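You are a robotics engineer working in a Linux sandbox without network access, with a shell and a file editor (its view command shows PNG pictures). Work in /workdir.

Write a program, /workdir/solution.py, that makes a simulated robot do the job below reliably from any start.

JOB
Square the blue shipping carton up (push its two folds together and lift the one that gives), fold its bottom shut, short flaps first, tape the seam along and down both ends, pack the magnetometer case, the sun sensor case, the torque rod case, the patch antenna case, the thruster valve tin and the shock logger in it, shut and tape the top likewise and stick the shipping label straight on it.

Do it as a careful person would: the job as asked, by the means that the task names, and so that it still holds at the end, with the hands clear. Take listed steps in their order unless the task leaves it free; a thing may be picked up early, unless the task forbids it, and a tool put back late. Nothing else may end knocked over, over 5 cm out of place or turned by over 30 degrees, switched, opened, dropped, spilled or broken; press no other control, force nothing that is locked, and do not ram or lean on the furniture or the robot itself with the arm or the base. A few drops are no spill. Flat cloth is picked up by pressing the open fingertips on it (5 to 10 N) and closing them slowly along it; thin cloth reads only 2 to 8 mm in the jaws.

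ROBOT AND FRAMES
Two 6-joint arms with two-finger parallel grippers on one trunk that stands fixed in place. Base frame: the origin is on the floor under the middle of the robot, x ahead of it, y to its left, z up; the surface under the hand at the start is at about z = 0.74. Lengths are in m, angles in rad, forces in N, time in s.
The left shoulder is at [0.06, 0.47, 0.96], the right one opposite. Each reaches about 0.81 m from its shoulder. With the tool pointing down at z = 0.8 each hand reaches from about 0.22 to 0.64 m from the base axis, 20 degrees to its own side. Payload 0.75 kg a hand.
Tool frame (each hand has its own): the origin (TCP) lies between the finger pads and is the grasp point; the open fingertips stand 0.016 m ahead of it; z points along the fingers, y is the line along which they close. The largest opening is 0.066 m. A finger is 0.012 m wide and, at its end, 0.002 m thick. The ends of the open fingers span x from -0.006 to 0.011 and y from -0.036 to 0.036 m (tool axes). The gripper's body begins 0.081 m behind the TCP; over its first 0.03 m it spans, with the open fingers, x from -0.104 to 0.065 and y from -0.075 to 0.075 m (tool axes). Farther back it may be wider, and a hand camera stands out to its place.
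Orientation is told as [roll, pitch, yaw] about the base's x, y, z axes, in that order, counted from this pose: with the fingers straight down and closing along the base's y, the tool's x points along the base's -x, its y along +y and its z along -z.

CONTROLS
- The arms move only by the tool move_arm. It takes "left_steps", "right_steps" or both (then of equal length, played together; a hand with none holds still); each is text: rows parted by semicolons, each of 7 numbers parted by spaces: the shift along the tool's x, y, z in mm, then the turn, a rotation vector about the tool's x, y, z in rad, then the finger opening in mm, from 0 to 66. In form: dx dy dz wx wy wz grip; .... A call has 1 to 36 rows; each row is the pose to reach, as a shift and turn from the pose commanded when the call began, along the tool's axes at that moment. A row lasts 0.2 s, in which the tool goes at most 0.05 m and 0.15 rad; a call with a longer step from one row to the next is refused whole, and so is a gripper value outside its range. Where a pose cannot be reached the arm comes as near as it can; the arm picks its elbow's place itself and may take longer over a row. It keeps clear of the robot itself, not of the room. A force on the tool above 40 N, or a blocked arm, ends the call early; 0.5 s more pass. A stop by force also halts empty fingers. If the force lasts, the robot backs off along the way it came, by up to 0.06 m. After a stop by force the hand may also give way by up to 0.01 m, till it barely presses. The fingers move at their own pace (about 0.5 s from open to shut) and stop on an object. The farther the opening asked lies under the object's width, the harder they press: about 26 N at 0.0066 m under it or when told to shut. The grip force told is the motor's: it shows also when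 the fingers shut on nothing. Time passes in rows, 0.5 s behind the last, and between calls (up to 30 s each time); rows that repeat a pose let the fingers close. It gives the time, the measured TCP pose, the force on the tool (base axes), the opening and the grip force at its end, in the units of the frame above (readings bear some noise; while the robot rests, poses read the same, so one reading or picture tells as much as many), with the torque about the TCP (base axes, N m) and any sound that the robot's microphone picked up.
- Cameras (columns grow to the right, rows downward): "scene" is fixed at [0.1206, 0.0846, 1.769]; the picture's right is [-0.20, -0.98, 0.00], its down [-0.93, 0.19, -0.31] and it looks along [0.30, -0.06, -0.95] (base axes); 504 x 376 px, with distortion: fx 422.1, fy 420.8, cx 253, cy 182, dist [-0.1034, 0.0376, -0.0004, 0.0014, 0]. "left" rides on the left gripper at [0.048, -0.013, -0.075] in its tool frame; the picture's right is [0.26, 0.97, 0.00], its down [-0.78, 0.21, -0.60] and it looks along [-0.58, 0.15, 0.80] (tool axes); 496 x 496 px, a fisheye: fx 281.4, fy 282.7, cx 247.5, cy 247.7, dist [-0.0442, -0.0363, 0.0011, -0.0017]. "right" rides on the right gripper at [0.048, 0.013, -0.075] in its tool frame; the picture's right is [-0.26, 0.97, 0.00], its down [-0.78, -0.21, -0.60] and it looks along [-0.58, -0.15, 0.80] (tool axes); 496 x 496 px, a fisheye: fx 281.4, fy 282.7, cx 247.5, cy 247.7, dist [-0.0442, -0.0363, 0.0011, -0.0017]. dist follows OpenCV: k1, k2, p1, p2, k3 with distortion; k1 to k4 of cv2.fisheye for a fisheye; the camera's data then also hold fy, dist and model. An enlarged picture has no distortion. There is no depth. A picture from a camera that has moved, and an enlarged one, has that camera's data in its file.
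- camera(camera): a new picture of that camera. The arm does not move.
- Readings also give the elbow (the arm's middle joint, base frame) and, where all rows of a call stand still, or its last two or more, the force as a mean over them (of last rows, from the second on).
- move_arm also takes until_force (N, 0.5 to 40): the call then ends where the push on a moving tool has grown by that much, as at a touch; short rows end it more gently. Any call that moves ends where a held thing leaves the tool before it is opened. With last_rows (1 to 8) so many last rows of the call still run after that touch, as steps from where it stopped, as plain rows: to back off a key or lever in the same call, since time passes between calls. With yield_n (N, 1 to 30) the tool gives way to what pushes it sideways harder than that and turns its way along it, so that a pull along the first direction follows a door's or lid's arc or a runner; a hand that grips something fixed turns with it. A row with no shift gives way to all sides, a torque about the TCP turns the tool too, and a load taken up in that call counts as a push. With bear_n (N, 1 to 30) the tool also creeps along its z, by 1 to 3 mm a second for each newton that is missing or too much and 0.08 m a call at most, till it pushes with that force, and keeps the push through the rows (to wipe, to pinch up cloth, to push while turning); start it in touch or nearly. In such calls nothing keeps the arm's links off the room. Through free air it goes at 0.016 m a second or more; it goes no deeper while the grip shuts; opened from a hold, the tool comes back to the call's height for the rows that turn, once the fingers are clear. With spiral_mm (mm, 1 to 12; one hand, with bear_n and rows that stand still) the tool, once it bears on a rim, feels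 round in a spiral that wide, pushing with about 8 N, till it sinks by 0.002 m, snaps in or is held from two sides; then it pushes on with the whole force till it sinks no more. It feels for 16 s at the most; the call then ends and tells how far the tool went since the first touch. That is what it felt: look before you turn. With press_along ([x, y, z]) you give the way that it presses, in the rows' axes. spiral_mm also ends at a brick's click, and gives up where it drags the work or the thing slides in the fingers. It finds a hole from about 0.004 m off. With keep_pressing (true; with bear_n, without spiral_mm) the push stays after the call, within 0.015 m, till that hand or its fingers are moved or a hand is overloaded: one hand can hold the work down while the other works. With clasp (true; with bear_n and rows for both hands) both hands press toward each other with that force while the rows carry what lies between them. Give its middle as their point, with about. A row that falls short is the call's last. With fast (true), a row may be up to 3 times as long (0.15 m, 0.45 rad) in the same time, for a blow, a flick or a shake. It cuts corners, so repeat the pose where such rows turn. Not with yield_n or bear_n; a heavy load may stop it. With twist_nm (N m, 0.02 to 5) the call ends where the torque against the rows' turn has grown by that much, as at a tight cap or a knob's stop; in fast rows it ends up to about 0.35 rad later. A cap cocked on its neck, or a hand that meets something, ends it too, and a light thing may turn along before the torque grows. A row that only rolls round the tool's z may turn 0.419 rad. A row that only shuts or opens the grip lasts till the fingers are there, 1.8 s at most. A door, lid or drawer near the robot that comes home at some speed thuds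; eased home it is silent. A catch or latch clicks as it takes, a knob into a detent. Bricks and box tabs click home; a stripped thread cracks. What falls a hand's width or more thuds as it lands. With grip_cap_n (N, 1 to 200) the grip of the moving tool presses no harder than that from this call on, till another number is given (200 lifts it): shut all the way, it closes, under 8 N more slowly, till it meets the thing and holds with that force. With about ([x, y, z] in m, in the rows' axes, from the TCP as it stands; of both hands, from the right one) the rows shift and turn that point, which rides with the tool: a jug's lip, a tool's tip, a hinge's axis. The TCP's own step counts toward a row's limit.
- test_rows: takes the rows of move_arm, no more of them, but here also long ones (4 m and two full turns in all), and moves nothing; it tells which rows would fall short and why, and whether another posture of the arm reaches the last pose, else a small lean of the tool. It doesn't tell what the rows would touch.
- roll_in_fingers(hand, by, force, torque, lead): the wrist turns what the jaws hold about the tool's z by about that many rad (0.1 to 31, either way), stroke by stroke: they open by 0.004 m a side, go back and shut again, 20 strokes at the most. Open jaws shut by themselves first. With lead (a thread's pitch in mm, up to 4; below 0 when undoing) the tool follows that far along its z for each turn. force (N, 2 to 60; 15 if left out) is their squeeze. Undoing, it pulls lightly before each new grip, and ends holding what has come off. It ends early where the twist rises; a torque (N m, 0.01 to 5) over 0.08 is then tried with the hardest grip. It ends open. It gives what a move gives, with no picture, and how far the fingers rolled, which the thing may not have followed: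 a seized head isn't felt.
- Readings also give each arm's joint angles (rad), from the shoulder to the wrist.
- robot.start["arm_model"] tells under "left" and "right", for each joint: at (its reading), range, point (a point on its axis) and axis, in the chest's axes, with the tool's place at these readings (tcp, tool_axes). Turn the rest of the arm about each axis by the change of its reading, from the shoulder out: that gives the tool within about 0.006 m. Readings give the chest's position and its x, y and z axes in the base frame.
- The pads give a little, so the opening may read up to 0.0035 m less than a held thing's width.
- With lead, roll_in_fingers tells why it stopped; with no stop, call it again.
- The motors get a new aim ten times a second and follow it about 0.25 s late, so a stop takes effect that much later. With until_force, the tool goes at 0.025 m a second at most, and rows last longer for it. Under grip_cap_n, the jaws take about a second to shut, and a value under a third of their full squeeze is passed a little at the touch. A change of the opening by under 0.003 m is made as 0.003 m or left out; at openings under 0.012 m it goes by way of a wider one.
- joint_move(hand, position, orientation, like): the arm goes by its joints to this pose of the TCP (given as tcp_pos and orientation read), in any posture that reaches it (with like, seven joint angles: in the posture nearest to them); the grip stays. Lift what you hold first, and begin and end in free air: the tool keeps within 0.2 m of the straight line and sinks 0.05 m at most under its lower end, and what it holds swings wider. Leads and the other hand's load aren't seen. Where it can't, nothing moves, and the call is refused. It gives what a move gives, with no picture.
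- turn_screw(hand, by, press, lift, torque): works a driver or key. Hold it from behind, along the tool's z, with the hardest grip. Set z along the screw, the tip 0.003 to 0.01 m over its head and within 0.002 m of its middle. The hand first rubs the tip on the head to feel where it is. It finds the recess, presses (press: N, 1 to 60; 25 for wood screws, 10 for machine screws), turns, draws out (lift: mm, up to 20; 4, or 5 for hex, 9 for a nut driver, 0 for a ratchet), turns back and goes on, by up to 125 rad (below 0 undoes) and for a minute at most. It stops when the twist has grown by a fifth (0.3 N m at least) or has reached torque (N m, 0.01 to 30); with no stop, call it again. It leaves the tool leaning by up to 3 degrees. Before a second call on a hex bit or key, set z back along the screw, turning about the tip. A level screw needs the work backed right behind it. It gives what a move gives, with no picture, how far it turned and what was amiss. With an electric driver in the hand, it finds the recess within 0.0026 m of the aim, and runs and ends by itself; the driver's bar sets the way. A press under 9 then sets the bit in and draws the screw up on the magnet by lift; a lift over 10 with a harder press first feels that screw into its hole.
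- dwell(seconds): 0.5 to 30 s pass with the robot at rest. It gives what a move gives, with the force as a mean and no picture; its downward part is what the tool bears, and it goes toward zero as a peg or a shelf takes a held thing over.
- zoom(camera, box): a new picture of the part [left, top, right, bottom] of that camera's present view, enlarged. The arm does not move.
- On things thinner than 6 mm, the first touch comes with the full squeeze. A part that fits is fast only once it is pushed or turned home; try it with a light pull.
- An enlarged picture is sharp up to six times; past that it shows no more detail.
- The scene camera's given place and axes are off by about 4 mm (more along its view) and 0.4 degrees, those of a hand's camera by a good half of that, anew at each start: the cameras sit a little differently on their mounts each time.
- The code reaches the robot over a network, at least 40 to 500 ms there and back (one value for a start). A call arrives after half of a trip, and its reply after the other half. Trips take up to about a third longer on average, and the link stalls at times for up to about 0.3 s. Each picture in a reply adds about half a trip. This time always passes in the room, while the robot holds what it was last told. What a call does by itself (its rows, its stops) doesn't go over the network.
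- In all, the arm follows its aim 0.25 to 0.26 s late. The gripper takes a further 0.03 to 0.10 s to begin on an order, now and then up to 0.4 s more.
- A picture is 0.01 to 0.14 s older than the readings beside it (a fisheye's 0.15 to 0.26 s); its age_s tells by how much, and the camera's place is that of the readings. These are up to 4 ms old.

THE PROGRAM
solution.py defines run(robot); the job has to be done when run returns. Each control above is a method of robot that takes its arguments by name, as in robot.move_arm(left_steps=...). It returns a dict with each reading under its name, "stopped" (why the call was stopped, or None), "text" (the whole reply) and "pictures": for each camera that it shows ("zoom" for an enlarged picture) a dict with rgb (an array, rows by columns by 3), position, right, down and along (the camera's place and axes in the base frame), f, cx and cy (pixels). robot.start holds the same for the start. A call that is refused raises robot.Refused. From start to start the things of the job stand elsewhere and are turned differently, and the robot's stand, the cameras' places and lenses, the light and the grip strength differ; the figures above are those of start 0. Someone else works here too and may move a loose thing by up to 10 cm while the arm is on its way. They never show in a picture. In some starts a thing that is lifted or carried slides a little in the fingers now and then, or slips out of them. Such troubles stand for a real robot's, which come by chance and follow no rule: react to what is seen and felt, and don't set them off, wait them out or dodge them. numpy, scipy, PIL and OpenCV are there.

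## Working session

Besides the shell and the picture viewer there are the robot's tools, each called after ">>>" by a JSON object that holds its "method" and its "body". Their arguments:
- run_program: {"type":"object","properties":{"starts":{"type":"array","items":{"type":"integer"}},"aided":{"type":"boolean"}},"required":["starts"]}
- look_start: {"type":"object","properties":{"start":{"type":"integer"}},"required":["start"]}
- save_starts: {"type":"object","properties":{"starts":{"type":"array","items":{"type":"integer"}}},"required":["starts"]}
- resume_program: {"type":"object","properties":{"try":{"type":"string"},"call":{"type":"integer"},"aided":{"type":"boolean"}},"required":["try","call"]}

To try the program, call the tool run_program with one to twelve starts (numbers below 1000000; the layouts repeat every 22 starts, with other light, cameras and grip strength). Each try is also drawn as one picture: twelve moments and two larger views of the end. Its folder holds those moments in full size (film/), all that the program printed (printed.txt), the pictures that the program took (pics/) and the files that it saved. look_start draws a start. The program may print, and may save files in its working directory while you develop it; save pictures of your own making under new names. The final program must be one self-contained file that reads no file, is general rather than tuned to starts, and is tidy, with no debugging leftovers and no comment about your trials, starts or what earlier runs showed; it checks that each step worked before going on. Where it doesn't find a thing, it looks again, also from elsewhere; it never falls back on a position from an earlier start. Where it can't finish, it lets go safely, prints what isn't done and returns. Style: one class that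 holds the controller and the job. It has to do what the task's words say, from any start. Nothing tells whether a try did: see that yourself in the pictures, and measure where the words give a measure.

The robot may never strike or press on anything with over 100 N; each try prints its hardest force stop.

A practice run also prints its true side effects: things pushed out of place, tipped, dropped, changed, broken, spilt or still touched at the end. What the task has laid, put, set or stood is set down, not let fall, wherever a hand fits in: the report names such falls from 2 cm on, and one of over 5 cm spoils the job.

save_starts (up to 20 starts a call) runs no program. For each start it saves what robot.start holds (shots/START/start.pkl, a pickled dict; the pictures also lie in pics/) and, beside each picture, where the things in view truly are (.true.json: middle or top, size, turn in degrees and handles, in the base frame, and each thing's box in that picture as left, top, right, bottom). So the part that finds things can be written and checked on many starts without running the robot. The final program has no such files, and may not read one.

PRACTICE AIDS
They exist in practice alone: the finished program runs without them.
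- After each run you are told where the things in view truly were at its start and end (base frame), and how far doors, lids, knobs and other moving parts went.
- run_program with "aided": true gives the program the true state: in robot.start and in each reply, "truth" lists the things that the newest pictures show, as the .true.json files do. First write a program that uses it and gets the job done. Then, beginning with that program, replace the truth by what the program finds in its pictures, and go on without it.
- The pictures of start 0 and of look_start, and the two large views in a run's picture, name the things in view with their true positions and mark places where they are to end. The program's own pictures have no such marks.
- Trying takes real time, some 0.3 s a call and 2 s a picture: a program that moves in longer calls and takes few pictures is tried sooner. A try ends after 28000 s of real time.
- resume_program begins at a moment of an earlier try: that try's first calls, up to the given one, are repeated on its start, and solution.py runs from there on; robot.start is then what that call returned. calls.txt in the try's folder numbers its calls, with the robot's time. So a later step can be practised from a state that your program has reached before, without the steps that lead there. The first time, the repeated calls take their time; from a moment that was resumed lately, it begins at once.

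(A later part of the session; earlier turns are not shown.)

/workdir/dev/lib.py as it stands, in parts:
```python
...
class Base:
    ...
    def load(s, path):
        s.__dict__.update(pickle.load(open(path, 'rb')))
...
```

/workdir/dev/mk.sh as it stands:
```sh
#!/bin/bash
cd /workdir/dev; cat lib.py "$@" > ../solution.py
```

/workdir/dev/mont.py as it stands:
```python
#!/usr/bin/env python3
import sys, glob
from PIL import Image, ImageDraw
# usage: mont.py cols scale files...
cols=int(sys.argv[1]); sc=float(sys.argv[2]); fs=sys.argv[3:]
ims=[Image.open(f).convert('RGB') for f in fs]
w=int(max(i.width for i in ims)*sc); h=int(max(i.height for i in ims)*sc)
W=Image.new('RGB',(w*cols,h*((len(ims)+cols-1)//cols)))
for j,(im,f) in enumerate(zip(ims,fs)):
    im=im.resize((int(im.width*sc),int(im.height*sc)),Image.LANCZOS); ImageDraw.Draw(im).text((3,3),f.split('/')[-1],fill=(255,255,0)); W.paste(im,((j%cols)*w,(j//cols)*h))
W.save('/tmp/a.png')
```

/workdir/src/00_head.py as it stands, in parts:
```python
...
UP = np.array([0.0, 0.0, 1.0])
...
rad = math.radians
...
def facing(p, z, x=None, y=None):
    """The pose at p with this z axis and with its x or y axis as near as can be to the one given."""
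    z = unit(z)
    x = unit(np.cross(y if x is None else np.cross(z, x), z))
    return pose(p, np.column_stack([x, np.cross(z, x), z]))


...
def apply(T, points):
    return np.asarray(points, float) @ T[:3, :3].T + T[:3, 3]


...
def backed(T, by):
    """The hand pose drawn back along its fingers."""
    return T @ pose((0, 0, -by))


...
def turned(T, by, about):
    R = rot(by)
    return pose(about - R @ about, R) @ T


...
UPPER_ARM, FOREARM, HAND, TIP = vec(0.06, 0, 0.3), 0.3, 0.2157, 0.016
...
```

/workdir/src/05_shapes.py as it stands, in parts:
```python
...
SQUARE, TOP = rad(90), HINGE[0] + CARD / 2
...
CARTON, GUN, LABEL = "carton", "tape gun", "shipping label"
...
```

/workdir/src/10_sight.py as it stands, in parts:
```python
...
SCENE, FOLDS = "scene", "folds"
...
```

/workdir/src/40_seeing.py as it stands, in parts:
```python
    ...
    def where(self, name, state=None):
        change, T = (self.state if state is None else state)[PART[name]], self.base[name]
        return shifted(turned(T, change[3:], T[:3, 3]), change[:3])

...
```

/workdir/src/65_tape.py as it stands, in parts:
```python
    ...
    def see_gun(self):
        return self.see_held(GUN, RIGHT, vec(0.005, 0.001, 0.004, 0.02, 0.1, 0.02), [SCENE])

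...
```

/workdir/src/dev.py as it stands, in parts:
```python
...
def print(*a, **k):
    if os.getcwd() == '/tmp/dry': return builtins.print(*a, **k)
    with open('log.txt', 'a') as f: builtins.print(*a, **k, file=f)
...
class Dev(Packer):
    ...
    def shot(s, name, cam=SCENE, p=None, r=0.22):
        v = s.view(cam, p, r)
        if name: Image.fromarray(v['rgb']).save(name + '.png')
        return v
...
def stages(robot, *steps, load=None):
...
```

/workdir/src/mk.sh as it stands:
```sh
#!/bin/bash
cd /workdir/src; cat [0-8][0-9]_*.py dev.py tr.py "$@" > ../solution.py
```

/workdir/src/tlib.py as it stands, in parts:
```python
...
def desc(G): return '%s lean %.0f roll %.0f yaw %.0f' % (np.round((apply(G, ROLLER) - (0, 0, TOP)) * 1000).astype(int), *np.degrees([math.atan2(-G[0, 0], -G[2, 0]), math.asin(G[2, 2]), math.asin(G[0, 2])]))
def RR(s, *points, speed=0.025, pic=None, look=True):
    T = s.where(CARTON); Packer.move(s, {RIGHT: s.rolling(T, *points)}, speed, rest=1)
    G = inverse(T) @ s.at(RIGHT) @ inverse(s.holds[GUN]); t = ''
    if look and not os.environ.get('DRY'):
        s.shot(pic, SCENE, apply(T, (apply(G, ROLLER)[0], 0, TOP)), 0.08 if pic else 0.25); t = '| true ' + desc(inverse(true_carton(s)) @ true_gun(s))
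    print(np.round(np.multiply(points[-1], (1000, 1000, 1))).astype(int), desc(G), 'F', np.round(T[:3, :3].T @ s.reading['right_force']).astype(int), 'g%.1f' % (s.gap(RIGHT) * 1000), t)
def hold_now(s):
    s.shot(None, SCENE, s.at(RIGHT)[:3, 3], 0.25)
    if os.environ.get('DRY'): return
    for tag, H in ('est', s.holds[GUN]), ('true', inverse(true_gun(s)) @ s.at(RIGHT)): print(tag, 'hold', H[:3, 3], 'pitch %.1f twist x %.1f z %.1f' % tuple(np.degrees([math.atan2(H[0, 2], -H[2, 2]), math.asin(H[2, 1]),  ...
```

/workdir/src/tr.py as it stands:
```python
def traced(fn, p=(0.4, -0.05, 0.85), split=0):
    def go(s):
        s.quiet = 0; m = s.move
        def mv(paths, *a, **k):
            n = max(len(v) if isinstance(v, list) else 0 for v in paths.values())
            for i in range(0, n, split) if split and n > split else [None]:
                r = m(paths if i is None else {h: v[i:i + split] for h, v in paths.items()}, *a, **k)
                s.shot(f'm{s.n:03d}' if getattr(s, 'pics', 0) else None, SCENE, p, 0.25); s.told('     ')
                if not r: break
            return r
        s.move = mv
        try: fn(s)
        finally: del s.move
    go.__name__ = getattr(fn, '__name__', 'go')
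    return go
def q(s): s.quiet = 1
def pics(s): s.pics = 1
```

>>> {"method": "resume_program", "body": {"try": "072_start0", "call": 170, "aided": true}}

```text
start 0: the program ran to its end; ended at 408 s after 42 calls; force stops 0; side effects: ship carton back bottom is still touched; ship carton front bottom is still touched; ship gun is still touched; picture: runs/079_start0/film.png
truly, at the start (base frame, m): blue shipping carton middle [0.391, -0.018, 0.742], turned -96.0 degrees; magnetometer case middle [0.532, 0.235, 0.754], turned -41.0 degrees; blue shipping carton inside top [0.346, -0.013, 0.828], turned -96.0 degrees; sun sensor case middle [0.585, 0.082, 0.753], turned 87.0 degrees; torque rod case middle [0.401, 0.359, 0.754], turned -23.0 degrees; patch antenna case middle [0.442, 0.157, 0.751], turned 100.0 degrees; thruster valve tin middle [0.304, 0.316, 0.756], turned 8.0 degrees; shock logger middle [0.334, 0.212, 0.75], turned 44.0 degrees; shipping label middle [0.658, -0.363, 0.815], turned -92.0 degrees; blue shipping carton left wall middle [0.394, 0.017, 0.749], turned to 2.0 degrees (shut 90.0, open 0.0); blue shipping carton left top flap middle [0.484, 0.008, 0.749], turned to 0.0 degrees (shut 90.0, open 0.0); blue shipping carton left bottom flap middle [0.305, 0.026, 0.749], turned to 0.0 degrees (shut 90.0, open 0.0); blue shipping carton back bottom flap middle [0.28, -0.177, 0.752], turned to 0.0 degrees (shut 90.0, open 0.0); blue shipping carton front bottom flap middle [0.297, -0.008, 0.742], turned to 0.0 degrees (shut 90.0, open 0.0); blue shipping carton back wall middle [0.374, -0.187, 0.752], turned to 178.0 degrees (shut 90.0, open 0.0); blue shipping carton front top flap middle [0.484, -0.027, 0.742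], turned to 0.0 degrees (shut 90.0, open 0.0)
truly, at the end (base frame, m): blue shipping carton middle [0.307, -0.171, 0.876], turned -31.0 degrees; magnetometer case middle [0.532, 0.235, 0.754], turned -41.0 degrees; blue shipping carton inside top [0.352, -0.097, 0.921], turned -31.0 degrees; sun sensor case middle [0.585, 0.082, 0.753], turned 87.0 degrees; torque rod case middle [0.401, 0.359, 0.754], turned -23.0 degrees; patch antenna case middle [0.442, 0.157, 0.751], turned 100.0 degrees; thruster valve tin middle [0.304, 0.316, 0.756], turned 8.0 degrees; shock logger middle [0.334, 0.212, 0.75], turned 44.0 degrees; shipping label middle [0.658, -0.363, 0.815], turned -92.0 degrees; blue shipping carton left bottom flap middle [0.283, -0.053, 0.922], turned to 91.3 degrees (shut 90.0, open 0.0); blue shipping carton back bottom flap middle [0.369, -0.056, 0.927], turned to 90.3 degrees (shut 90.0, open 0.0); blue shipping carton front bottom flap middle [0.329, -0.134, 0.927], turned to 90.3 degrees (shut 90.0, open 0.0); red tape gun middle [0.595, -0.242, 0.969], turned 145.0 degrees; blue shipping carton left wall middle [0.245, -0.032, 0.876], turned to 92.1 degrees (shut 90.0, open 0.0); blue shipping carton back wall middle [0.391, -0.02, 0.876], turned to 87.9 degrees (shut 90.0, open 0.0); blue shipping carton right bottom flap middle [0.415, -0.138, 0.923], turned to 90.5 degrees (shut 90.0, open 0.0)
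truly, parts that move: blue shipping carton left wall turns from 90 (shut) to 0 (open) degrees: 2 at the start, 2 to 92.1 on the way, 92.1 at the end; blue shipping carton left top flap turns from 90 (shut) to 0 (open) degrees: 0 at the start, -0.1 to 0 on the way, -0.1 at the end; blue shipping carton left bottom flap turns from 90 (shut) to 0 (open) degrees: 0 at the start, 0 to 91.4 on the way, 91.3 at the end; blue shipping carton back bottom flap turns from 90 (shut) to 0 (open) degrees: 0 at the start, 0 to 90.3 on the way, 90.3 at the end; blue shipping carton front bottom flap turns from 90 (shut) to 0 (open) degrees: 0 at the start, 0 to 90.3 on the way, 90.3 at the end; blue shipping carton back wall turns from 90 (shut) to 0 (open) degrees: 178 at the start, 87.9 to 178 on the way, 87.9 at the end; blue shipping carton front top flap turns from 90 (shut) to 0 (open) degrees: 0 at the start, 0 to 0 on the way, 0 at the end; blue shipping carton right bottom flap turns from 90 (shut) to 0 (open) degrees: 90.6 at the start, 90.5 to 90.6 on the way, 90.5 at the end
```

```bash
cd /workdir/runs/079_start0; cat log.txt | grep -v "mv |" | cut -c1-160
```

```text
from /workdir/runs/072_start0/lo.pkl
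== take_gun
  easiest reach the tape gun T {'r': (0.58, [0.1, 0.1, 2.2, -0.0, 0.8, 2.8])}
  [173] fit tape right 0.87 [ 0.413 -0.403  0.769] 26.7  [-0.1  0.4 -0.6  1.2  1.6  2.1]
  [181] fit tape scene 0.71 [ 0.476 -0.369  0.918] 28.7  
 truth ([0.308, -0.171, 0.876], -31.0, 90) lw=92 ltf=-0 lbf=91 bbf=90 fbf=90 bw=88 ftf=1 btf=-0 rw=92 rbf=91 rtf=0
== >gu
checkpoint gu call 183
== second
est hold [-0.044 -0.017 -0.026] pitch 44.1 twist x -1.8 z -0.5
true hold [-0.042 -0.021 -0.025] pitch 46.7 twist x -2.3 z -1.0
[-142  -55  -15] [-144   -1  -54] lean -15 roll -0 yaw 0 F [-7 -6 -2] g22.1 | true [-148  -11  -55] lean -14 roll -3 yaw 1
[-128  -55  -15] [-133   -1  -55] lean -14 roll -0 yaw 0 F [-8 -7 -3] g22.1 | true [-139  -10  -57] lean -13 roll -3 yaw 1
[-120  -55  -15] [-129    0  -55] lean -14 roll -0 yaw 0 F [-8 -7 -1] g22.1 | true [-138   -7  -59] lean -12 roll -3 yaw 0
[-112  -55  -15] [-124    0  -56] lean -14 roll -0 yaw 0 F [-9 -8 -2] g22.1 | true [-137   -9  -61] lean -10 roll -3 yaw 0
[-104  -55  -15] [-119    1  -56] lean -13 roll -0 yaw -0 F [-10  -6  -2] g22.4 | true [-138   -8  -63] lean -8 roll -3 yaw 0
[-108  -30  -15] [-119    1  -29] lean -13 roll -0 yaw -0 F [ 0  2 -8] g22.4 | true [-138  -10  -37] lean -8 roll -3 yaw 0
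[-150  -30  -15] [-154    0  -30] lean -14 roll 0 yaw 0 F [ 6  6 -7] g22.4 
[-142  -55  -40] [-145    1  -59] lean -39 roll 0 yaw -0 F [-11  -8  -4] g22.4 | true [-159   -2  -76] lean -34 roll -4 yaw -3
[-128  -55  -40] [-132    1  -59] lean -39 roll 0 yaw -0 F [-8 -7 -3] g22.4 | true [-144   -4  -74] lean -34 roll -4 yaw -2
[-120  -55  -40] [-125    1  -60] lean -39 roll 0 yaw -0 F [-10  -8  -4] g22.1 | true [-138   -5  -75] lean -34 roll -4 yaw -1
[-112  -55  -40] [-124    2  -61] lean -38 roll -0 yaw 0 F [-13  -7  -4] g22.1 | true [-137    2  -76] lean -33 roll -5 yaw -5
[-104  -55  -40] [-122    3  -62] lean -37 roll -0 yaw 0 F [-14  -7  -3] g22.4 | true [-138    2  -79] lean -31 roll -5 yaw -4
[-108  -30  -40] [-122    2  -32] lean -37 roll -1 yaw -0 F [-1  1 -8] g22.4 | true [-137    2  -48] lean -32 roll -5 yaw -5
[-150  -30  -40] [-154    1  -33] lean -39 roll -0 yaw -0 F [10  8 -7] g22.4 
est hold [-0.044 -0.017 -0.026] pitch 44.1 twist x -1.8 z -0.5
true hold [-0.044 -0.02  -0.027] pitch 46.6 twist x -5.3 z -6.2
 truth ([0.307, -0.171, 0.876], -31.0, 90) lw=92 ltf=-0 lbf=91 bbf=90 fbf=90 bw=88 ftf=1 btf=-0 rw=92 rbf=90 rtf=0
[212] t=408 end | l [ 0.306 -0.066  0.933] e[ 9 -8 31] F[ 2  0 16] g65.8 | r [ 0.613 -0.226  1.019] e[ 1 -2 -1] F[-13  -2  -7] g22.4/26
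```

```bash
cd /workdir/src; rm ../runs/079_start0/gu.pkl; sed -i "s/np.round(T\[:3, :3\].T @ s.reading\['right_force'\]).astype(int)/np.round(T[:3, :3].T @ s.reading['right_force'], 1)/; s/speed, rest=1)/speed, rest=rest)/; s/pic=None, look=True/pic=None, look=True, rest=1/" tlib.py; cat > t3.py <<'E'
def second(s):
    s.quiet = 1; s.see_gun(); T = s.where(CARTON); hold_now(s)
    RR(s, (-0.16, 0.035, 0), (-0.1, 0.035, 10), speed=0.08)
    for h in np.arange(0.022, -0.003, -0.002): RR(s, (-0.1, h, 10), look=False, rest=3)
    RR(s, (-0.1, 0.025, 10), look=False); RR(s, (-0.04, 0.025, 10), look=False)
    for h in np.arange(0.014, -0.003, -0.004): RR(s, (-0.04, h, 10), look=False, rest=3)
    RR(s, (-0.04, 0.025, 10), look=False); RR(s, (-0.03, 0.025, 45), pic='a')
    RR(s, (-0.03, 0.06, 0), (-0.17, 0.06, -15), speed=0.06, look=False); s.shot('b', SCENE, apply(T, (-0.08, 0, TOP)), 0.08)
    for v in (0.1, 0.24):
        RR(s, (-0.16, -0.055, -15), speed=0.08)
        RR(s, (-0.112, -0.055, -15), speed=v)
        RR(s, (-0.16, -0.055, -15), speed=0.08, look=False)
    hold_now(s)
def run(robot): stages(robot, second, load='gu')
E
./mk.sh tlib.py t3.py; ./dry.py 0 | tail -4 | cut -c1-200
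```

```text
[-160  -55  -15] [-160    0  -55] lean -15 roll 0 yaw -0 F [-0.4 -0.8  0.1] g0.0 
[-112  -55  -15] [-112    0  -55] lean -15 roll -0 yaw -0 F [-0.4 -0.8  0.1] g0.0 
[-160  -55  -15] [-160    0  -55] lean -15 roll 0 yaw -0 F [-0.4 -0.8  0.1] g0.0 
dry end 0 61.10000000000001
```

>>> {"method": "resume_program", "body": {"try": "074_start0", "call": 188, "aided": true}}

```text
start 0: the program ran to its end; ended at 443 s after 40 calls; force stops 0; side effects: ship carton back bottom is still touched; ship carton front bottom is still touched; ship gun is still touched; picture: runs/080_start0/film.png
truly, at the start (base frame, m): blue shipping carton middle [0.391, -0.018, 0.742], turned -96.0 degrees; magnetometer case middle [0.532, 0.235, 0.754], turned -41.0 degrees; blue shipping carton inside top [0.346, -0.013, 0.828], turned -96.0 degrees; sun sensor case middle [0.585, 0.082, 0.753], turned 87.0 degrees; torque rod case middle [0.401, 0.359, 0.754], turned -23.0 degrees; patch antenna case middle [0.442, 0.157, 0.751], turned 100.0 degrees; thruster valve tin middle [0.304, 0.316, 0.756], turned 8.0 degrees; shock logger middle [0.334, 0.212, 0.75], turned 44.0 degrees; shipping label middle [0.658, -0.363, 0.815], turned -92.0 degrees; blue shipping carton left wall middle [0.394, 0.017, 0.749], turned to 2.0 degrees (shut 90.0, open 0.0); blue shipping carton left top flap middle [0.484, 0.008, 0.749], turned to 0.0 degrees (shut 90.0, open 0.0); blue shipping carton left bottom flap middle [0.305, 0.026, 0.749], turned to 0.0 degrees (shut 90.0, open 0.0); blue shipping carton back bottom flap middle [0.28, -0.177, 0.752], turned to 0.0 degrees (shut 90.0, open 0.0); blue shipping carton front bottom flap middle [0.297, -0.008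, 0.742], turned to 0.0 degrees (shut 90.0, open 0.0); blue shipping carton back wall middle [0.374, -0.187, 0.752], turned to 178.0 degrees (shut 90.0, open 0.0); blue shipping carton front top flap middle [0.484, -0.027, 0.742], turned to 0.0 degrees (shut 90.0, open 0.0)
truly, at the end (base frame, m): blue shipping carton middle [0.304, -0.173, 0.876], turned -31.0 degrees; magnetometer case middle [0.532, 0.235, 0.754], turned -41.0 degrees; blue shipping carton inside top [0.349, -0.099, 0.921], turned -31.0 degrees; sun sensor case middle [0.585, 0.082, 0.753], turned 87.0 degrees; torque rod case middle [0.401, 0.359, 0.754], turned -23.0 degrees; patch antenna case middle [0.442, 0.157, 0.751], turned 100.0 degrees; thruster valve tin middle [0.304, 0.316, 0.756], turned 8.0 degrees; shock logger middle [0.334, 0.212, 0.75], turned 44.0 degrees; shipping label middle [0.658, -0.363, 0.815], turned -92.0 degrees; blue shipping carton left bottom flap middle [0.28, -0.055, 0.922], turned to 91.3 degrees (shut 90.0, open 0.0); blue shipping carton back bottom flap middle [0.366, -0.058, 0.927], turned to 90.3 degrees (shut 90.0, open 0.0); blue shipping carton front bottom flap middle [0.326, -0.136, 0.927], turned to 90.3 degrees (shut 90.0, open 0.0); red tape gun middle [0.56, -0.225, 0.993], turned 156.0 degrees; blue shipping carton left wall middle [0.242, -0.033, 0.876], turned to 92.0 degrees (shut 90.0, open 0.0); blue shipping carton back wall middle [0.388, -0.021, 0.876], turned to 88.0 degrees (shut 90.0, open 0.0); blue shipping carton right bottom flap middle [0.412, -0.139, 0.923], turned to 90.5 degrees (shut 90.0, open 0.0)
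truly, parts that move: blue shipping carton left wall turns from 90 (shut) to 0 (open) degrees: 2 at the start, 2 to 92.1 on the way, 92 at the end; blue shipping carton left top flap turns from 90 (shut) to 0 (open) degrees: 0 at the start, 0 to 0 on the way, 0 at the end; blue shipping carton left bottom flap turns from 90 (shut) to 0 (open) degrees: 0 at the start, 0 to 91.4 on the way, 91.3 at the end; blue shipping carton back bottom flap turns from 90 (shut) to 0 (open) degrees: 0 at the start, 0 to 90.3 on the way, 90.3 at the end; blue shipping carton front bottom flap turns from 90 (shut) to 0 (open) degrees: 0 at the start, 0 to 90.3 on the way, 90.3 at the end; blue shipping carton back wall turns from 90 (shut) to 0 (open) degrees: 178 at the start, 87.9 to 178 on the way, 88 at the end; blue shipping carton front top flap turns from 90 (shut) to 0 (open) degrees: 0 at the start, 0 to 0 on the way, 0 at the end; blue shipping carton right bottom flap turns from 90 (shut) to 0 (open) degrees: 90.6 at the start, 90.5 to 90.6 on the way, 90.5 at the end
```

```bash
cd /workdir/runs/080_start0; cat log.txt | grep -v "mv |" | cut -c1-160;  python3 ../../dev/mont.py 3 1 a.png b.png
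```

```text
from /workdir/runs/074_start0/gu.pkl
== second
est hold [-0.043 -0.017 -0.021] pitch 35.8 twist x 1.7 z 0.4
true hold [-0.042 -0.022 -0.022] pitch 37.0 twist x 1.3 z -0.5
[-100   35   10] [-100   -3   37] lean 10 roll -0 yaw 0 F [-1.9 -5.7 -3.2] g21.6 | true [-105  -10   34] lean 10 roll -3 yaw -0
[-100   22   10] [-99  -2  24] lean 10 roll -0 yaw 0 F [-2.8 -7.2 -0.8] g21.6 
[-100   20   10] [-99  -2  22] lean 10 roll -0 yaw 0 F [-3.3 -6.6 -1.6] g21.6 
[-100   18   10] [-99  -3  21] lean 10 roll -0 yaw 0 F [-2.8 -6.  -1.2] g21.6 
[-100   16   10] [-100   -3   20] lean 10 roll -1 yaw 0 F [-3.1 -5.4 -1.2] g21.6 
[-100   14   10] [-98  -4  18] lean 10 roll -1 yaw -0 F [-1.  -3.6 -4.1] g21.6 
[-100   12   10] [-98  -3  16] lean 10 roll -0 yaw -0 F [-2.7 -5.2  0.3] g21.6 
      <199 rip>
[-100   10   10] [-98  -4  16] lean 10 roll -1 yaw -0 F [-2.4 -3.4  0.6] g21.6 
[-100    8   10] [-99  -6  16] lean 10 roll -1 yaw 0 F [-2.4 -4.7  4.7] g21.6 
[-100    6   10] [-99  -8  16] lean 10 roll -2 yaw 0 F [-0.2 -4.5  3.4] g21.6 
[-100    4   10] [-99  -8  16] lean 10 roll -2 yaw 0 F [-0.2 -1.   4.5] g21.6 
[-100    2   10] [-99 -10  16] lean 10 roll -2 yaw -0 F [-1.9 -1.5  6.9] g21.6 
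[-100    0   10] [-100  -10   15] lean 10 roll -2 yaw 0 F [-1.5 -0.4  9.8] g21.6 
[-100   -2   10] [-100  -12   15] lean 10 roll -2 yaw 0 F [-1.4 -2.  11.1] g21.6 
[-100   25   10] [-98  -3  32] lean 10 roll -1 yaw -0 F [ 1.2  0.4 -7.8] g21.6 
[-40  25  10] [-39  -2  27] lean 10 roll 0 yaw 0 F [-1.5 -6.6 -1. ] g21.6 
[-40  14  10] [-38  -2  16] lean 10 roll -0 yaw 0 F [-1.4 -4.5 -1.5] g21.6 
[-40  10  10] [-36  -4  14] lean 10 roll -1 yaw -0 F [-1.2 -3.9  1.6] g21.6 
      <210 snap, rip>
[-40   6  10] [-37  -7  14] lean 10 roll -1 yaw -0 F [-0.8 -4.   4. ] g21.6 
[-40   2  10] [-37 -10  14] lean 10 roll -2 yaw 0 F [-1.  -4.1 10.1] g21.6 
[-40  -2  10] [-37 -13  14] lean 10 roll -2 yaw 0 F [ 0.2 -2.9 12.3] g21.6 
[-40  25  10] [-37  -3  28] lean 10 roll -1 yaw 0 F [-0.9  0.4 -7.6] g21.6 
[-30  25  45] [-59   5  39] lean 46 roll -1 yaw 3 F [-17.9   3.7   3.9] g21.6 | true [-64   9  40] lean 45 roll 1 yaw 4
      <216 snap>
[-170   60  -15] [-173    1   60] lean -15 roll -0 yaw -0 F [ 6.9  6.4 -8.9] g21.6 
[-160  -55  -15] [-163    0  -56] lean -14 roll 0 yaw -0 F [-2.3 -1.5 -1.6] g21.6 | true [-167    4  -61] lean -14 roll 2 yaw 0
[-112  -55  -15] [-129    1  -57] lean -12 roll -0 yaw -0 F [-10.2  -6.1  -2.8] g21.8 | true [-136    3  -63] lean -11 roll 1 yaw 0
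[-160  -55  -15] [-164   -1  -55] lean -14 roll -0 yaw -0 F [ 5.9  5.1 -5.9] g21.6 
[-160  -55  -15] [-164   -1  -54] lean -14 roll -0 yaw -0 F [ 6.   4.4 -7. ] g21.6 | true [-170    1  -60] lean -13 roll 1 yaw 0
[-112  -55  -15] [-128    1  -56] lean -13 roll -0 yaw -0 F [-9.2 -4.8 -3.3] g21.8 | true [-137    2  -63] lean -10 roll 1 yaw 0
[-160  -55  -15] [-164    0  -55] lean -14 roll 0 yaw -0 F [ 7.4  6.1 -5.5] g21.6 
est hold [-0.043 -0.017 -0.021] pitch 35.8 twist x 1.7 z 0.4
true hold [-0.048 -0.022 -0.023] pitch 34.5 twist x 2.2 z -1.1
 truth ([0.304, -0.173, 0.876], -31.0, 90) lw=92 ltf=-0 lbf=91 bbf=90 fbf=90 bw=88 ftf=1 btf=-0 rw=92 rbf=90 rtf=0 gun [0.56, -0.225, 0.993] 156.0 89
[228] t=442 end | l [ 0.303 -0.067  0.933] e[ 6 -9 31] F[ 1  1 16] g65.8 | r [ 0.564 -0.199  1.044] e[2 0 1] F[-10  -1  -6] g21.6/25
```

View /tmp/a.png

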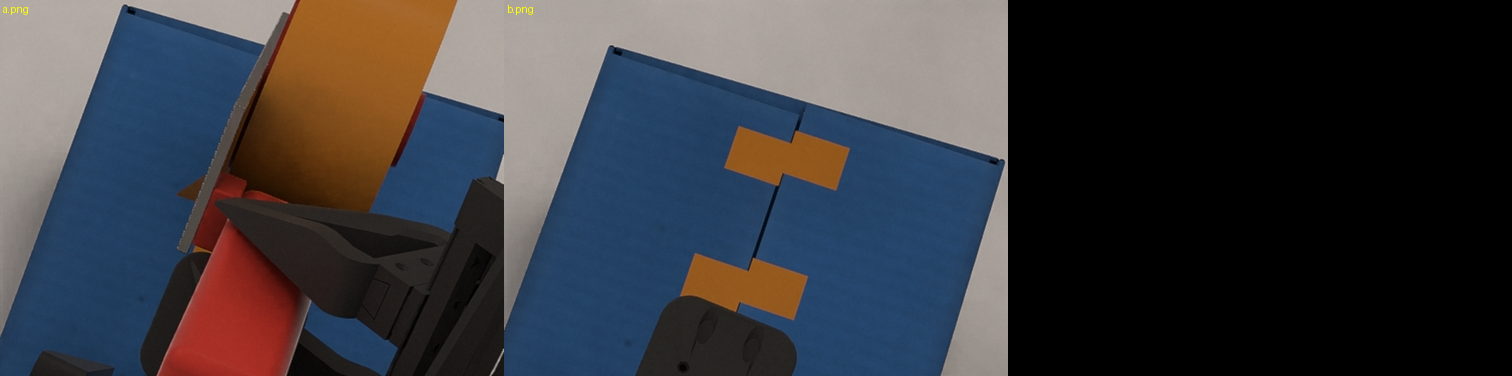

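```bash
cd /workdir/src; head -8 ../runs/050_start2/printed.txt | cut -c1-120; cat > t3.py <<'E'
def second(s):
    s.quiet = 1; s.see_gun(); T = s.where(CARTON); hold_now(s)
    RR(s, (-0.16, -0.05, -20), (-0.142, -0.05, -20), speed=0.04)
    for h in np.arange(-0.05, -0.004, 0.007): RR(s, (-0.116, h, -20), rest=3)
    RR(s, (-0.14, -0.005, -20), (-0.136, 0.016, -15), (-0.117, 0.016, -15))
    for u in np.arange(-0.117, -0.06, 0.007): RR(s, (u, 0.002, -15), rest=3, look=False)
    hold_now(s)
def run(robot): stages(robot, second, load='gu')
E
./mk.sh tlib.py t3.py; ./dry.py 0 | tail -2 | cut -c1-200
```

```text
194 (-0.16, -0.045, -15) [-2.  1.  2.] 18.0
195 (-0.14, -0.045, -15) [ 1.  1. -2.] 43.0
196 (-0.13, -0.045, -15) [-8.  1. -2.] 40.0
197 (-0.125, -0.045, -15) [-11.   0.  -1.] 39.0
198 (-0.12, -0.045, -15) [-15.   0.  -2.] 39.0
    199 heard: rip
199 (-0.115, -0.045, -15) [-18.  -2.  -3.] 39.0
200 (-0.11, -0.045, -15) [-22.  -2.  -3.] 37.0
[-61   2 -15] [-61   0   2] lean -15 roll 0 yaw -0 F [-0.4 -0.8  0.1] g0.0 
dry end 0 35.3
```

>>> {"method": "resume_program", "body": {"try": "074_start0", "call": 188, "aided": true}}

```text
start 0: the program ran to its end; ended at 416 s after 30 calls; force stops 0; side effects: ship carton back bottom is still touched; ship carton front bottom is still touched; ship gun is still touched; picture: runs/081_start0/film.png
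truly, at the start (base frame, m): blue shipping carton middle [0.391, -0.018, 0.742], turned -96.0 degrees; magnetometer case middle [0.532, 0.235, 0.754], turned -41.0 degrees; blue shipping carton inside top [0.346, -0.013, 0.828], turned -96.0 degrees; sun sensor case middle [0.585, 0.082, 0.753], turned 87.0 degrees; torque rod case middle [0.401, 0.359, 0.754], turned -23.0 degrees; patch antenna case middle [0.442, 0.157, 0.751], turned 100.0 degrees; thruster valve tin middle [0.304, 0.316, 0.756], turned 8.0 degrees; shock logger middle [0.334, 0.212, 0.75], turned 44.0 degrees; shipping label middle [0.658, -0.363, 0.815], turned -92.0 degrees; blue shipping carton left wall middle [0.394, 0.017, 0.749], turned to 2.0 degrees (shut 90.0, open 0.0); blue shipping carton left top flap middle [0.484, 0.008, 0.749], turned to 0.0 degrees (shut 90.0, open 0.0); blue shipping carton left bottom flap middle [0.305, 0.026, 0.749], turned to 0.0 degrees (shut 90.0, open 0.0); blue shipping carton back bottom flap middle [0.28, -0.177, 0.752], turned to 0.0 degrees (shut 90.0, open 0.0); blue shipping carton front bottom flap middle [0.297, -0.008, 0.742], turned to 0.0 degrees (shut 90.0, open 0.0); blue shipping carton back wall middle [0.374, -0.187, 0.752], turned to 178.0 degrees (shut 90.0, open 0.0); blue shipping carton front top flap middle [0.484, -0.027, 0.742], turned to 0.0 degrees (shut 90.0, open 0.0)
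truly, at the end (base frame, m): blue shipping carton middle [0.307, -0.171, 0.876], turned -31.0 degrees; magnetometer case middle [0.532, 0.235, 0.754], turned -41.0 degrees; blue shipping carton inside top [0.352, -0.097, 0.921], turned -31.0 degrees; sun sensor case middle [0.585, 0.082, 0.753], turned 87.0 degrees; torque rod case middle [0.401, 0.359, 0.754], turned -23.0 degrees; patch antenna case middle [0.442, 0.157, 0.751], turned 100.0 degrees; thruster valve tin middle [0.304, 0.316, 0.756], turned 8.0 degrees; shock logger middle [0.334, 0.212, 0.75], turned 44.0 degrees; shipping label middle [0.658, -0.363, 0.815], turned -92.0 degrees; blue shipping carton left bottom flap middle [0.282, -0.053, 0.922], turned to 91.3 degrees (shut 90.0, open 0.0); blue shipping carton back bottom flap middle [0.369, -0.057, 0.927], turned to 90.3 degrees (shut 90.0, open 0.0); red tape gun middle [0.476, -0.172, 1.065], turned 149.0 degrees; blue shipping carton front bottom flap middle [0.329, -0.134, 0.927], turned to 90.3 degrees (shut 90.0, open 0.0); blue shipping carton left wall middle [0.245, -0.032, 0.876], turned to 92.1 degrees (shut 90.0, open 0.0); blue shipping carton back wall middle [0.391, -0.02, 0.876], turned to 87.9 degrees (shut 90.0, open 0.0); blue shipping carton right bottom flap middle [0.415, -0.138, 0.923], turned to 90.6 degrees (shut 90.0, open 0.0)
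truly, parts that move: blue shipping carton left wall turns from 90 (shut) to 0 (open) degrees: 2 at the start, 2 to 92.1 on the way, 92.1 at the end; blue shipping carton left top flap turns from 90 (shut) to 0 (open) degrees: 0 at the start, 0 to 0 on the way, 0 at the end; blue shipping carton left bottom flap turns from 90 (shut) to 0 (open) degrees: 0 at the start, 0 to 91.4 on the way, 91.3 at the end; blue shipping carton back bottom flap turns from 90 (shut) to 0 (open) degrees: 0 at the start, 0 to 90.3 on the way, 90.3 at the end; blue shipping carton front bottom flap turns from 90 (shut) to 0 (open) degrees: 0 at the start, 0 to 90.3 on the way, 90.3 at the end; blue shipping carton back wall turns from 90 (shut) to 0 (open) degrees: 178 at the start, 87.9 to 178 on the way, 87.9 at the end; blue shipping carton front top flap turns from 90 (shut) to 0 (open) degrees: 0 at the start, 0 to 0 on the way, 0 at the end; blue shipping carton right bottom flap turns from 90 (shut) to 0 (open) degrees: 90.6 at the start, 90.6 to 90.6 on the way, 90.6 at the end
```

```bash
cd /workdir/runs/081_start0; cat log.txt | grep -v "mv |" | cut -c1-160
```

```text
from /workdir/runs/074_start0/gu.pkl
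== second
est hold [-0.043 -0.017 -0.021] pitch 35.8 twist x 1.7 z 0.4
true hold [-0.042 -0.022 -0.022] pitch 37.0 twist x 1.3 z -0.5
[-142  -50  -20] [-145    2  -51] lean -19 roll 1 yaw -0 F [-7.6 -6.4 -3. ] g21.8 | true [-148   -4  -53] lean -19 roll -1 yaw 2
[-116  -50  -20] [-131    2  -53] lean -18 roll -0 yaw -0 F [-8.9 -5.9 -3. ] g21.8 | true [-138   -3  -57] lean -16 roll -2 yaw 1
[-116  -43  -20] [-130    2  -46] lean -18 roll -0 yaw -0 F [-3.8 -0.7 -7.8] g22.1 | true [-137   -3  -50] lean -16 roll -2 yaw 1
[-116  -36  -20] [-130    1  -40] lean -18 roll -0 yaw -0 F [-3.3 -0.7 -8. ] g22.1 | true [-137   -3  -44] lean -16 roll -2 yaw 1
[-116  -29  -20] [-130    2  -32] lean -18 roll -0 yaw -0 F [-3.4 -0.4 -8.3] g22.1 | true [-137   -3  -36] lean -16 roll -2 yaw 1
[-116  -22  -20] [-129    2  -25] lean -18 roll -0 yaw -0 F [-4.  -0.5 -7.3] g22.1 | true [-137   -4  -29] lean -16 roll -2 yaw 1
[-116  -15  -20] [-129    1  -17] lean -18 roll -0 yaw -0 F [-5.  -1.9 -7.2] g22.1 | true [-137   -4  -21] lean -16 roll -2 yaw 1
[-116   -8  -20] [-129    2  -12] lean -18 roll -0 yaw -0 F [-2.6 -1.1 -8. ] g22.1 | true [-137   -4  -16] lean -16 roll -2 yaw 1
[-117   16  -15] [-119    1   16] lean -15 roll 0 yaw -0 F [-6.5 -6.2 -2. ] g21.8 | true [-125   -5   14] lean -13 roll -2 yaw 0
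      <209 rip>
[-117    2  -15] [-121   -8   13] lean -15 roll -2 yaw 1 F [-4.9 -3.3  7.2] g21.8 
[-110    2  -15] [-109   -4   13] lean -15 roll -1 yaw 1 F [-5.2 -5.7  1.8] g21.8 
[-103    2  -15] [-102   -4   13] lean -15 roll -1 yaw 1 F [-6.4 -5.8  2.6] g21.8 
      <212 rip>
[-96   2 -15] [-96  -5  13] lean -15 roll -1 yaw 1 F [-5.9 -5.8  2.3] g21.8 
[-89   2 -15] [-89  -4  13] lean -15 roll -1 yaw 1 F [-5.  -6.2  2.4] g21.8 
[-82   2 -15] [-82  -4  13] lean -15 roll -1 yaw 1 F [-6.3 -5.5  3.3] g21.8 
      <215 rip>
[-75   2 -15] [-76  -3  12] lean -15 roll -1 yaw 1 F [-6.  -6.   3.1] g21.8 
[-68   2 -15] [-68  -4  12] lean -15 roll -1 yaw 1 F [-4.6 -5.3  2.4] g21.8 
[-61   2 -15] [-62  -4  12] lean -15 roll -1 yaw 1 F [-5.2 -5.1  1.9] g21.8 
est hold [-0.043 -0.017 -0.021] pitch 35.8 twist x 1.7 z 0.4
true hold [-0.041 -0.022 -0.022] pitch 34.3 twist x 1.4 z -0.2
 truth ([0.307, -0.171, 0.876], -31.0, 90) lw=92 ltf=-0 lbf=91 bbf=90 fbf=90 bw=88 ftf=1 btf=-0 rw=92 rbf=91 rtf=0 gun [0.476, -0.172, 1.065] 149.0 90
[218] t=416 end | l [ 0.306 -0.066  0.932] e[ 9 -8 31] F[ 2  0 16] g65.8 | r [ 0.478 -0.147  1.11 ] e[ 1 -1 11] F[7 2 2] g21.8/26
```

```bash
cd /workdir/src; cat > t3.py <<'E'
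GUN_GRASP, GUN_PITCH, STEEP = facing((-0.046, -0.0175, -0.010), -UP, x=(1, 0, 0)), 50, 66
GUN_HOLD = turned(GUN_GRASP, (0, -rad(GUN_PITCH), 0), backed(GUN_GRASP, TIP)[:3, 3])
def second(s):
    s.quiet = 1; s.see_gun(); T = s.where(CARTON); hold_now(s)
    for t in (-15, -45):
        RR(s, (-0.16, -0.036, t), (-0.142, -0.036, t), speed=0.04)
        for u in (-0.126, -0.12, -0.114, -0.108, -0.1): RR(s, (u, -0.036 if t == -15 else -0.012, t), rest=2)
        RR(s, (-0.15, -0.03, t), look=False)
        hold_now(s)
def run(robot): stages(robot, 'take_gun', '>gu2', second, load='lo')
E
./mk.sh tlib.py t3.py; ./dry.py 0 | tail -2 | cut -c1-200
```

```text
[-150  -30  -45] [-150    0  -30] lean -45 roll -0 yaw -0 F [-0.4 -0.8  0.1] g0.0 
dry end 0 61.00000000000001
```

>>> {"method": "resume_program", "body": {"try": "072_start0", "call": 170, "aided": true}}

```text
start 0: the program ran to its end; ended at 410 s after 43 calls; force stops 0; side effects: ship carton back bottom is still touched; ship carton front bottom is still touched; ship gun is still touched; picture: runs/082_start0/film.png
truly, at the start (base frame, m): blue shipping carton middle [0.391, -0.018, 0.742], turned -96.0 degrees; magnetometer case middle [0.532, 0.235, 0.754], turned -41.0 degrees; blue shipping carton inside top [0.346, -0.013, 0.828], turned -96.0 degrees; sun sensor case middle [0.585, 0.082, 0.753], turned 87.0 degrees; torque rod case middle [0.401, 0.359, 0.754], turned -23.0 degrees; patch antenna case middle [0.442, 0.157, 0.751], turned 100.0 degrees; thruster valve tin middle [0.304, 0.316, 0.756], turned 8.0 degrees; shock logger middle [0.334, 0.212, 0.75], turned 44.0 degrees; shipping label middle [0.658, -0.363, 0.815], turned -92.0 degrees; blue shipping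 carton left wall middle [0.394, 0.017, 0.749], turned to 2.0 degrees (shut 90.0, open 0.0); blue shipping carton left top flap middle [0.484, 0.008, 0.749], turned to 0.0 degrees (shut 90.0, open 0.0); blue shipping carton left bottom flap middle [0.305, 0.026, 0.749], turned to 0.0 degrees (shut 90.0, open 0.0); blue shipping carton back bottom flap middle [0.28, -0.177, 0.752], turned to 0.0 degrees (shut 90.0, open 0.0); blue shipping carton front bottom flap middle [0.297, -0.008, 0.742], turned to 0.0 degrees (shut 90.0, open 0.0); blue shipping carton back wall middle [0.374, -0.187, 0.752], turned to 178.0 degrees (shut 90.0, open 0.0); blue shipping carton front top flap middle [0.484, -0.027, 0.742], turned to 0.0 degrees (shut 90.0, open 0.0)
truly, at the end (base frame, m): blue shipping carton middle [0.305, -0.172, 0.876], turned -32.0 degrees; magnetometer case middle [0.532, 0.235, 0.754], turned -41.0 degrees; blue shipping carton inside top [0.35, -0.098, 0.921], turned -32.0 degrees; sun sensor case middle [0.585, 0.082, 0.753], turned 87.0 degrees; torque rod case middle [0.401, 0.359, 0.754], turned -23.0 degrees; patch antenna case middle [0.442, 0.157, 0.751], turned 100.0 degrees; thruster valve tin middle [0.304, 0.316, 0.756], turned 8.0 degrees; shock logger middle [0.334, 0.212, 0.75], turned 44.0 degrees; shipping label middle [0.658, -0.363, 0.815], turned -92.0 degrees; blue shipping carton left bottom flap middle [0.281, -0.054, 0.922], turned to 91.3 degrees (shut 90.0, open 0.0); blue shipping carton back bottom flap middle [0.367, -0.057, 0.927], turned to 90.3 degrees (shut 90.0, open 0.0); blue shipping carton front bottom flap middle [0.327, -0.135, 0.927], turned to 90.3 degrees (shut 90.0, open 0.0); red tape gun middle [0.594, -0.245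, 0.956], turned 148.0 degrees; blue shipping carton left wall middle [0.243, -0.033, 0.876], turned to 92.1 degrees (shut 90.0, open 0.0); blue shipping carton back wall middle [0.39, -0.021, 0.876], turned to 87.9 degrees (shut 90.0, open 0.0); blue shipping carton right bottom flap middle [0.413, -0.139, 0.923], turned to 90.5 degrees (shut 90.0, open 0.0)
truly, parts that move: blue shipping carton left wall turns from 90 (shut) to 0 (open) degrees: 2 at the start, 2 to 92.1 on the way, 92.1 at the end; blue shipping carton left top flap turns from 90 (shut) to 0 (open) degrees: 0 at the start, -0.1 to 0 on the way, -0.1 at the end; blue shipping carton left bottom flap turns from 90 (shut) to 0 (open) degrees: 0 at the start, 0 to 91.4 on the way, 91.3 at the end; blue shipping carton back bottom flap turns from 90 (shut) to 0 (open) degrees: 0 at the start, 0 to 90.3 on the way, 90.3 at the end; blue shipping carton front bottom flap turns from 90 (shut) to 0 (open) degrees: 0 at the start, 0 to 90.3 on the way, 90.3 at the end; blue shipping carton back wall turns from 90 (shut) to 0 (open) degrees: 178 at the start, 87.9 to 178 on the way, 87.9 at the end; blue shipping carton front top flap turns from 90 (shut) to 0 (open) degrees: 0 at the start, 0 to 0 on the way, 0 at the end; blue shipping carton right bottom flap turns from 90 (shut) to 0 (open) degrees: 90.6 at the start, 90.5 to 90.6 on the way, 90.5 at the end
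```

```bash
cd /workdir/runs/082_start0; cat log.txt | grep -v "mv |" | cut -c1-160
```

```text
from /workdir/runs/072_start0/lo.pkl
== take_gun
  easiest reach the tape gun T {'r': (0.54, [0.1, 0.1, 2.2, -0.0, 0.9, 2.8])}
  [173] fit tape right 0.83 [ 0.413 -0.402  0.769] 26.7  [-0.1  0.4 -0.6  1.2  1.7  2.1]
  [181] fit tape scene 0.69 [ 0.475 -0.371  0.916] 25.8  
 truth ([0.308, -0.171, 0.876], -31.0, 90) lw=92 ltf=-0 lbf=91 bbf=90 fbf=90 bw=88 ftf=1 btf=-0 rw=92 rbf=91 rtf=0
== >gu2
checkpoint gu2 call 183
== second
est hold [-0.041 -0.017 -0.009] pitch 45.4 twist x 1.2 z 1.1
true hold [-0.042 -0.022 -0.01 ] pitch 46.4 twist x 1.0 z -0.1
[-142  -36  -15] [-145    0  -37] lean -15 roll 0 yaw -0 F [-7.2 -7.  -1.8] g21.6 | true [-149   -1  -41] lean -14 roll -1 yaw 0
[-126  -36  -15] [-133    0  -36] lean -14 roll 0 yaw 0 F [-7.7 -7.5 -2.1] g21.6 | true [-137    0  -41] lean -13 roll -1 yaw 0
[-120  -36  -15] [-131    1  -36] lean -14 roll -0 yaw 0 F [-9.1 -6.5 -2.6] g21.6 | true [-137   -1  -41] lean -12 roll -1 yaw 0
[-114  -36  -15] [-128    2  -37] lean -13 roll -0 yaw 0 F [-9.1 -6.  -2.6] g21.8 | true [-137   -1  -43] lean -10 roll -1 yaw 0
[-108  -36  -15] [-124    2  -37] lean -13 roll -0 yaw -0 F [-10.3  -5.8  -2.5] g21.8 | true [-138    1  -45] lean -9 roll -1 yaw 0
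      <196 rip>
[-100  -36  -15] [-119    2  -37] lean -12 roll -0 yaw -0 F [-10.1  -6.3  -2.8] g22.4 | true [-138    1  -47] lean -7 roll -1 yaw 0
[-150  -30  -15] [-154    0  -30] lean -14 roll 0 yaw -0 F [ 6.7  5.3 -7.1] g21.8 
est hold [-0.041 -0.017 -0.009] pitch 45.4 twist x 1.2 z 1.1
true hold [-0.044 -0.022 -0.011] pitch 46.3 twist x 1.1 z -1.9
[-142  -36  -45] [-145    1  -40] lean -44 roll 0 yaw -0 F [-11.6  -7.7  -3.6] g21.8 | true [-149   -1  -51] lean -41 roll -1 yaw 1
[-126  -12  -45] [-134    0  -18] lean -43 roll -0 yaw 0 F [-11.6  -6.5  -3.8] g21.8 | true [-138   -3  -29] lean -41 roll -1 yaw 1
      <204 rip>
[-120  -12  -45] [-132    1  -18] lean -43 roll -1 yaw 0 F [-14.9  -7.2  -2.7] g21.8 | true [-138    1  -31] lean -39 roll -2 yaw -0
[-114  -12  -45] [-130    2  -19] lean -43 roll -1 yaw 0 F [-14.8  -7.5  -2.5] g22.1 | true [-138    2  -35] lean -38 roll -2 yaw -0
      <208 rip>
[-108  -12  -45] [-124    3  -19] lean -42 roll -1 yaw 0 F [-15.7  -7.   -2.8] g22.7 | true [-137    2  -41] lean -35 roll -2 yaw -0
[-100  -12  -45] [-119    3  -20] lean -42 roll -1 yaw 0 F [-15.9  -6.5  -3. ] g23.2 | true [-139    1  -47] lean -33 roll -2 yaw -2
[-150  -30  -45] [-153    1  -33] lean -44 roll -0 yaw -0 F [11.3  6.6 -6.1] g21.8 
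est hold [-0.041 -0.017 -0.009] pitch 45.4 twist x 1.2 z 1.1
true hold [-0.045 -0.021 -0.011] pitch 46.5 twist x 1.1 z -3.0
 truth ([0.305, -0.172, 0.876], -32.0, 90) lw=92 ltf=-0 lbf=91 bbf=90 fbf=90 bw=88 ftf=1 btf=-0 rw=92 rbf=90 rtf=0
[213] t=410 end | l [ 0.305 -0.066  0.932] e[ 7 -9 31] F[ 2  0 16] g65.8 | r [ 0.61  -0.243  1.004] e[ 1 -1  0] F[-13   0  -6] g21.8/26
```

```bash
cd /workdir/runs; for d in */; do g=$(cat $d/log.txt $d/printed.txt 2>/dev/null | grep -o "g[0-9.]*/[0-9]*" | cut -d/ -f2 | sort -n | tail -3 | tr '\n' ' '); [ -n "$g" ] && echo "$d $g"; done | tail -32 | paste - - - -; python3 - <<'E'
import pickle
for st in (0,1,2):
    d=pickle.load(open(f'/workdir/shots/{st}/start.pkl','rb')); print([k for k in d if 'left' not in k and 'right' not in k]); 
print(d['text'][:1500])
E
```

```text
073_start0/ 26 26 26 	074_start0/ 26 26 27 	075_start0/ 26 26 26 	076_start0/ 26 
077_start0/ 26 	078_start0/ 26 	079_start0/ 25 25 26 	080_start0/ 25 
081_start0/ 26 	082_start0/ 26 26 26 		
['stopped', 'text', 'time', 'chest position', 'chest axes', 'pictures', 'arm_model']
['stopped', 'text', 'time', 'chest position', 'chest axes', 'pictures', 'arm_model']
['stopped', 'text', 'time', 'chest position', 'chest axes', 'pictures', 'arm_model']
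time: 0.0
left_tcp_pos: [0.4127, 0.3642, 1.0594]
left_orientation: [0.003, 0.01, 0.0]
left_force: [-0.1, 0.3, -0.6]
left_ft_torque: [-0.03, -0.05, 0.01]
left_finger_gap: 0.066
left_grip_force: 0.0
left_joint angles: [0.291, 0.038, 0.0, 1.527, 0.0, 1.588, 0.29]
left_elbow: [0.1281, 0.45, 1.258]
right_tcp_pos: [0.2872, -0.0394, 1.0559]
right_orientation: [-0.01, 0.005, 0.003]
right_force: [0.0, 0.1, 0.2]
right_ft_torque: [-0.01, 0.0, 0.0]
right_finger_gap: 0.066
right_grip_force: 0.1
right_joint angles: [1.084, 0.497, 0.0, 0.871, 0.002, 1.785, 1.08]
right_elbow: [0.1508, -0.2969, 1.1951]
chest position: [-0.0001, 0.0, 0.9602]
chest axes: [[1.0, 0.0, 0.0], [0.0, 1.0, 0.0], [0.0, 0.0, 1.0]]
```

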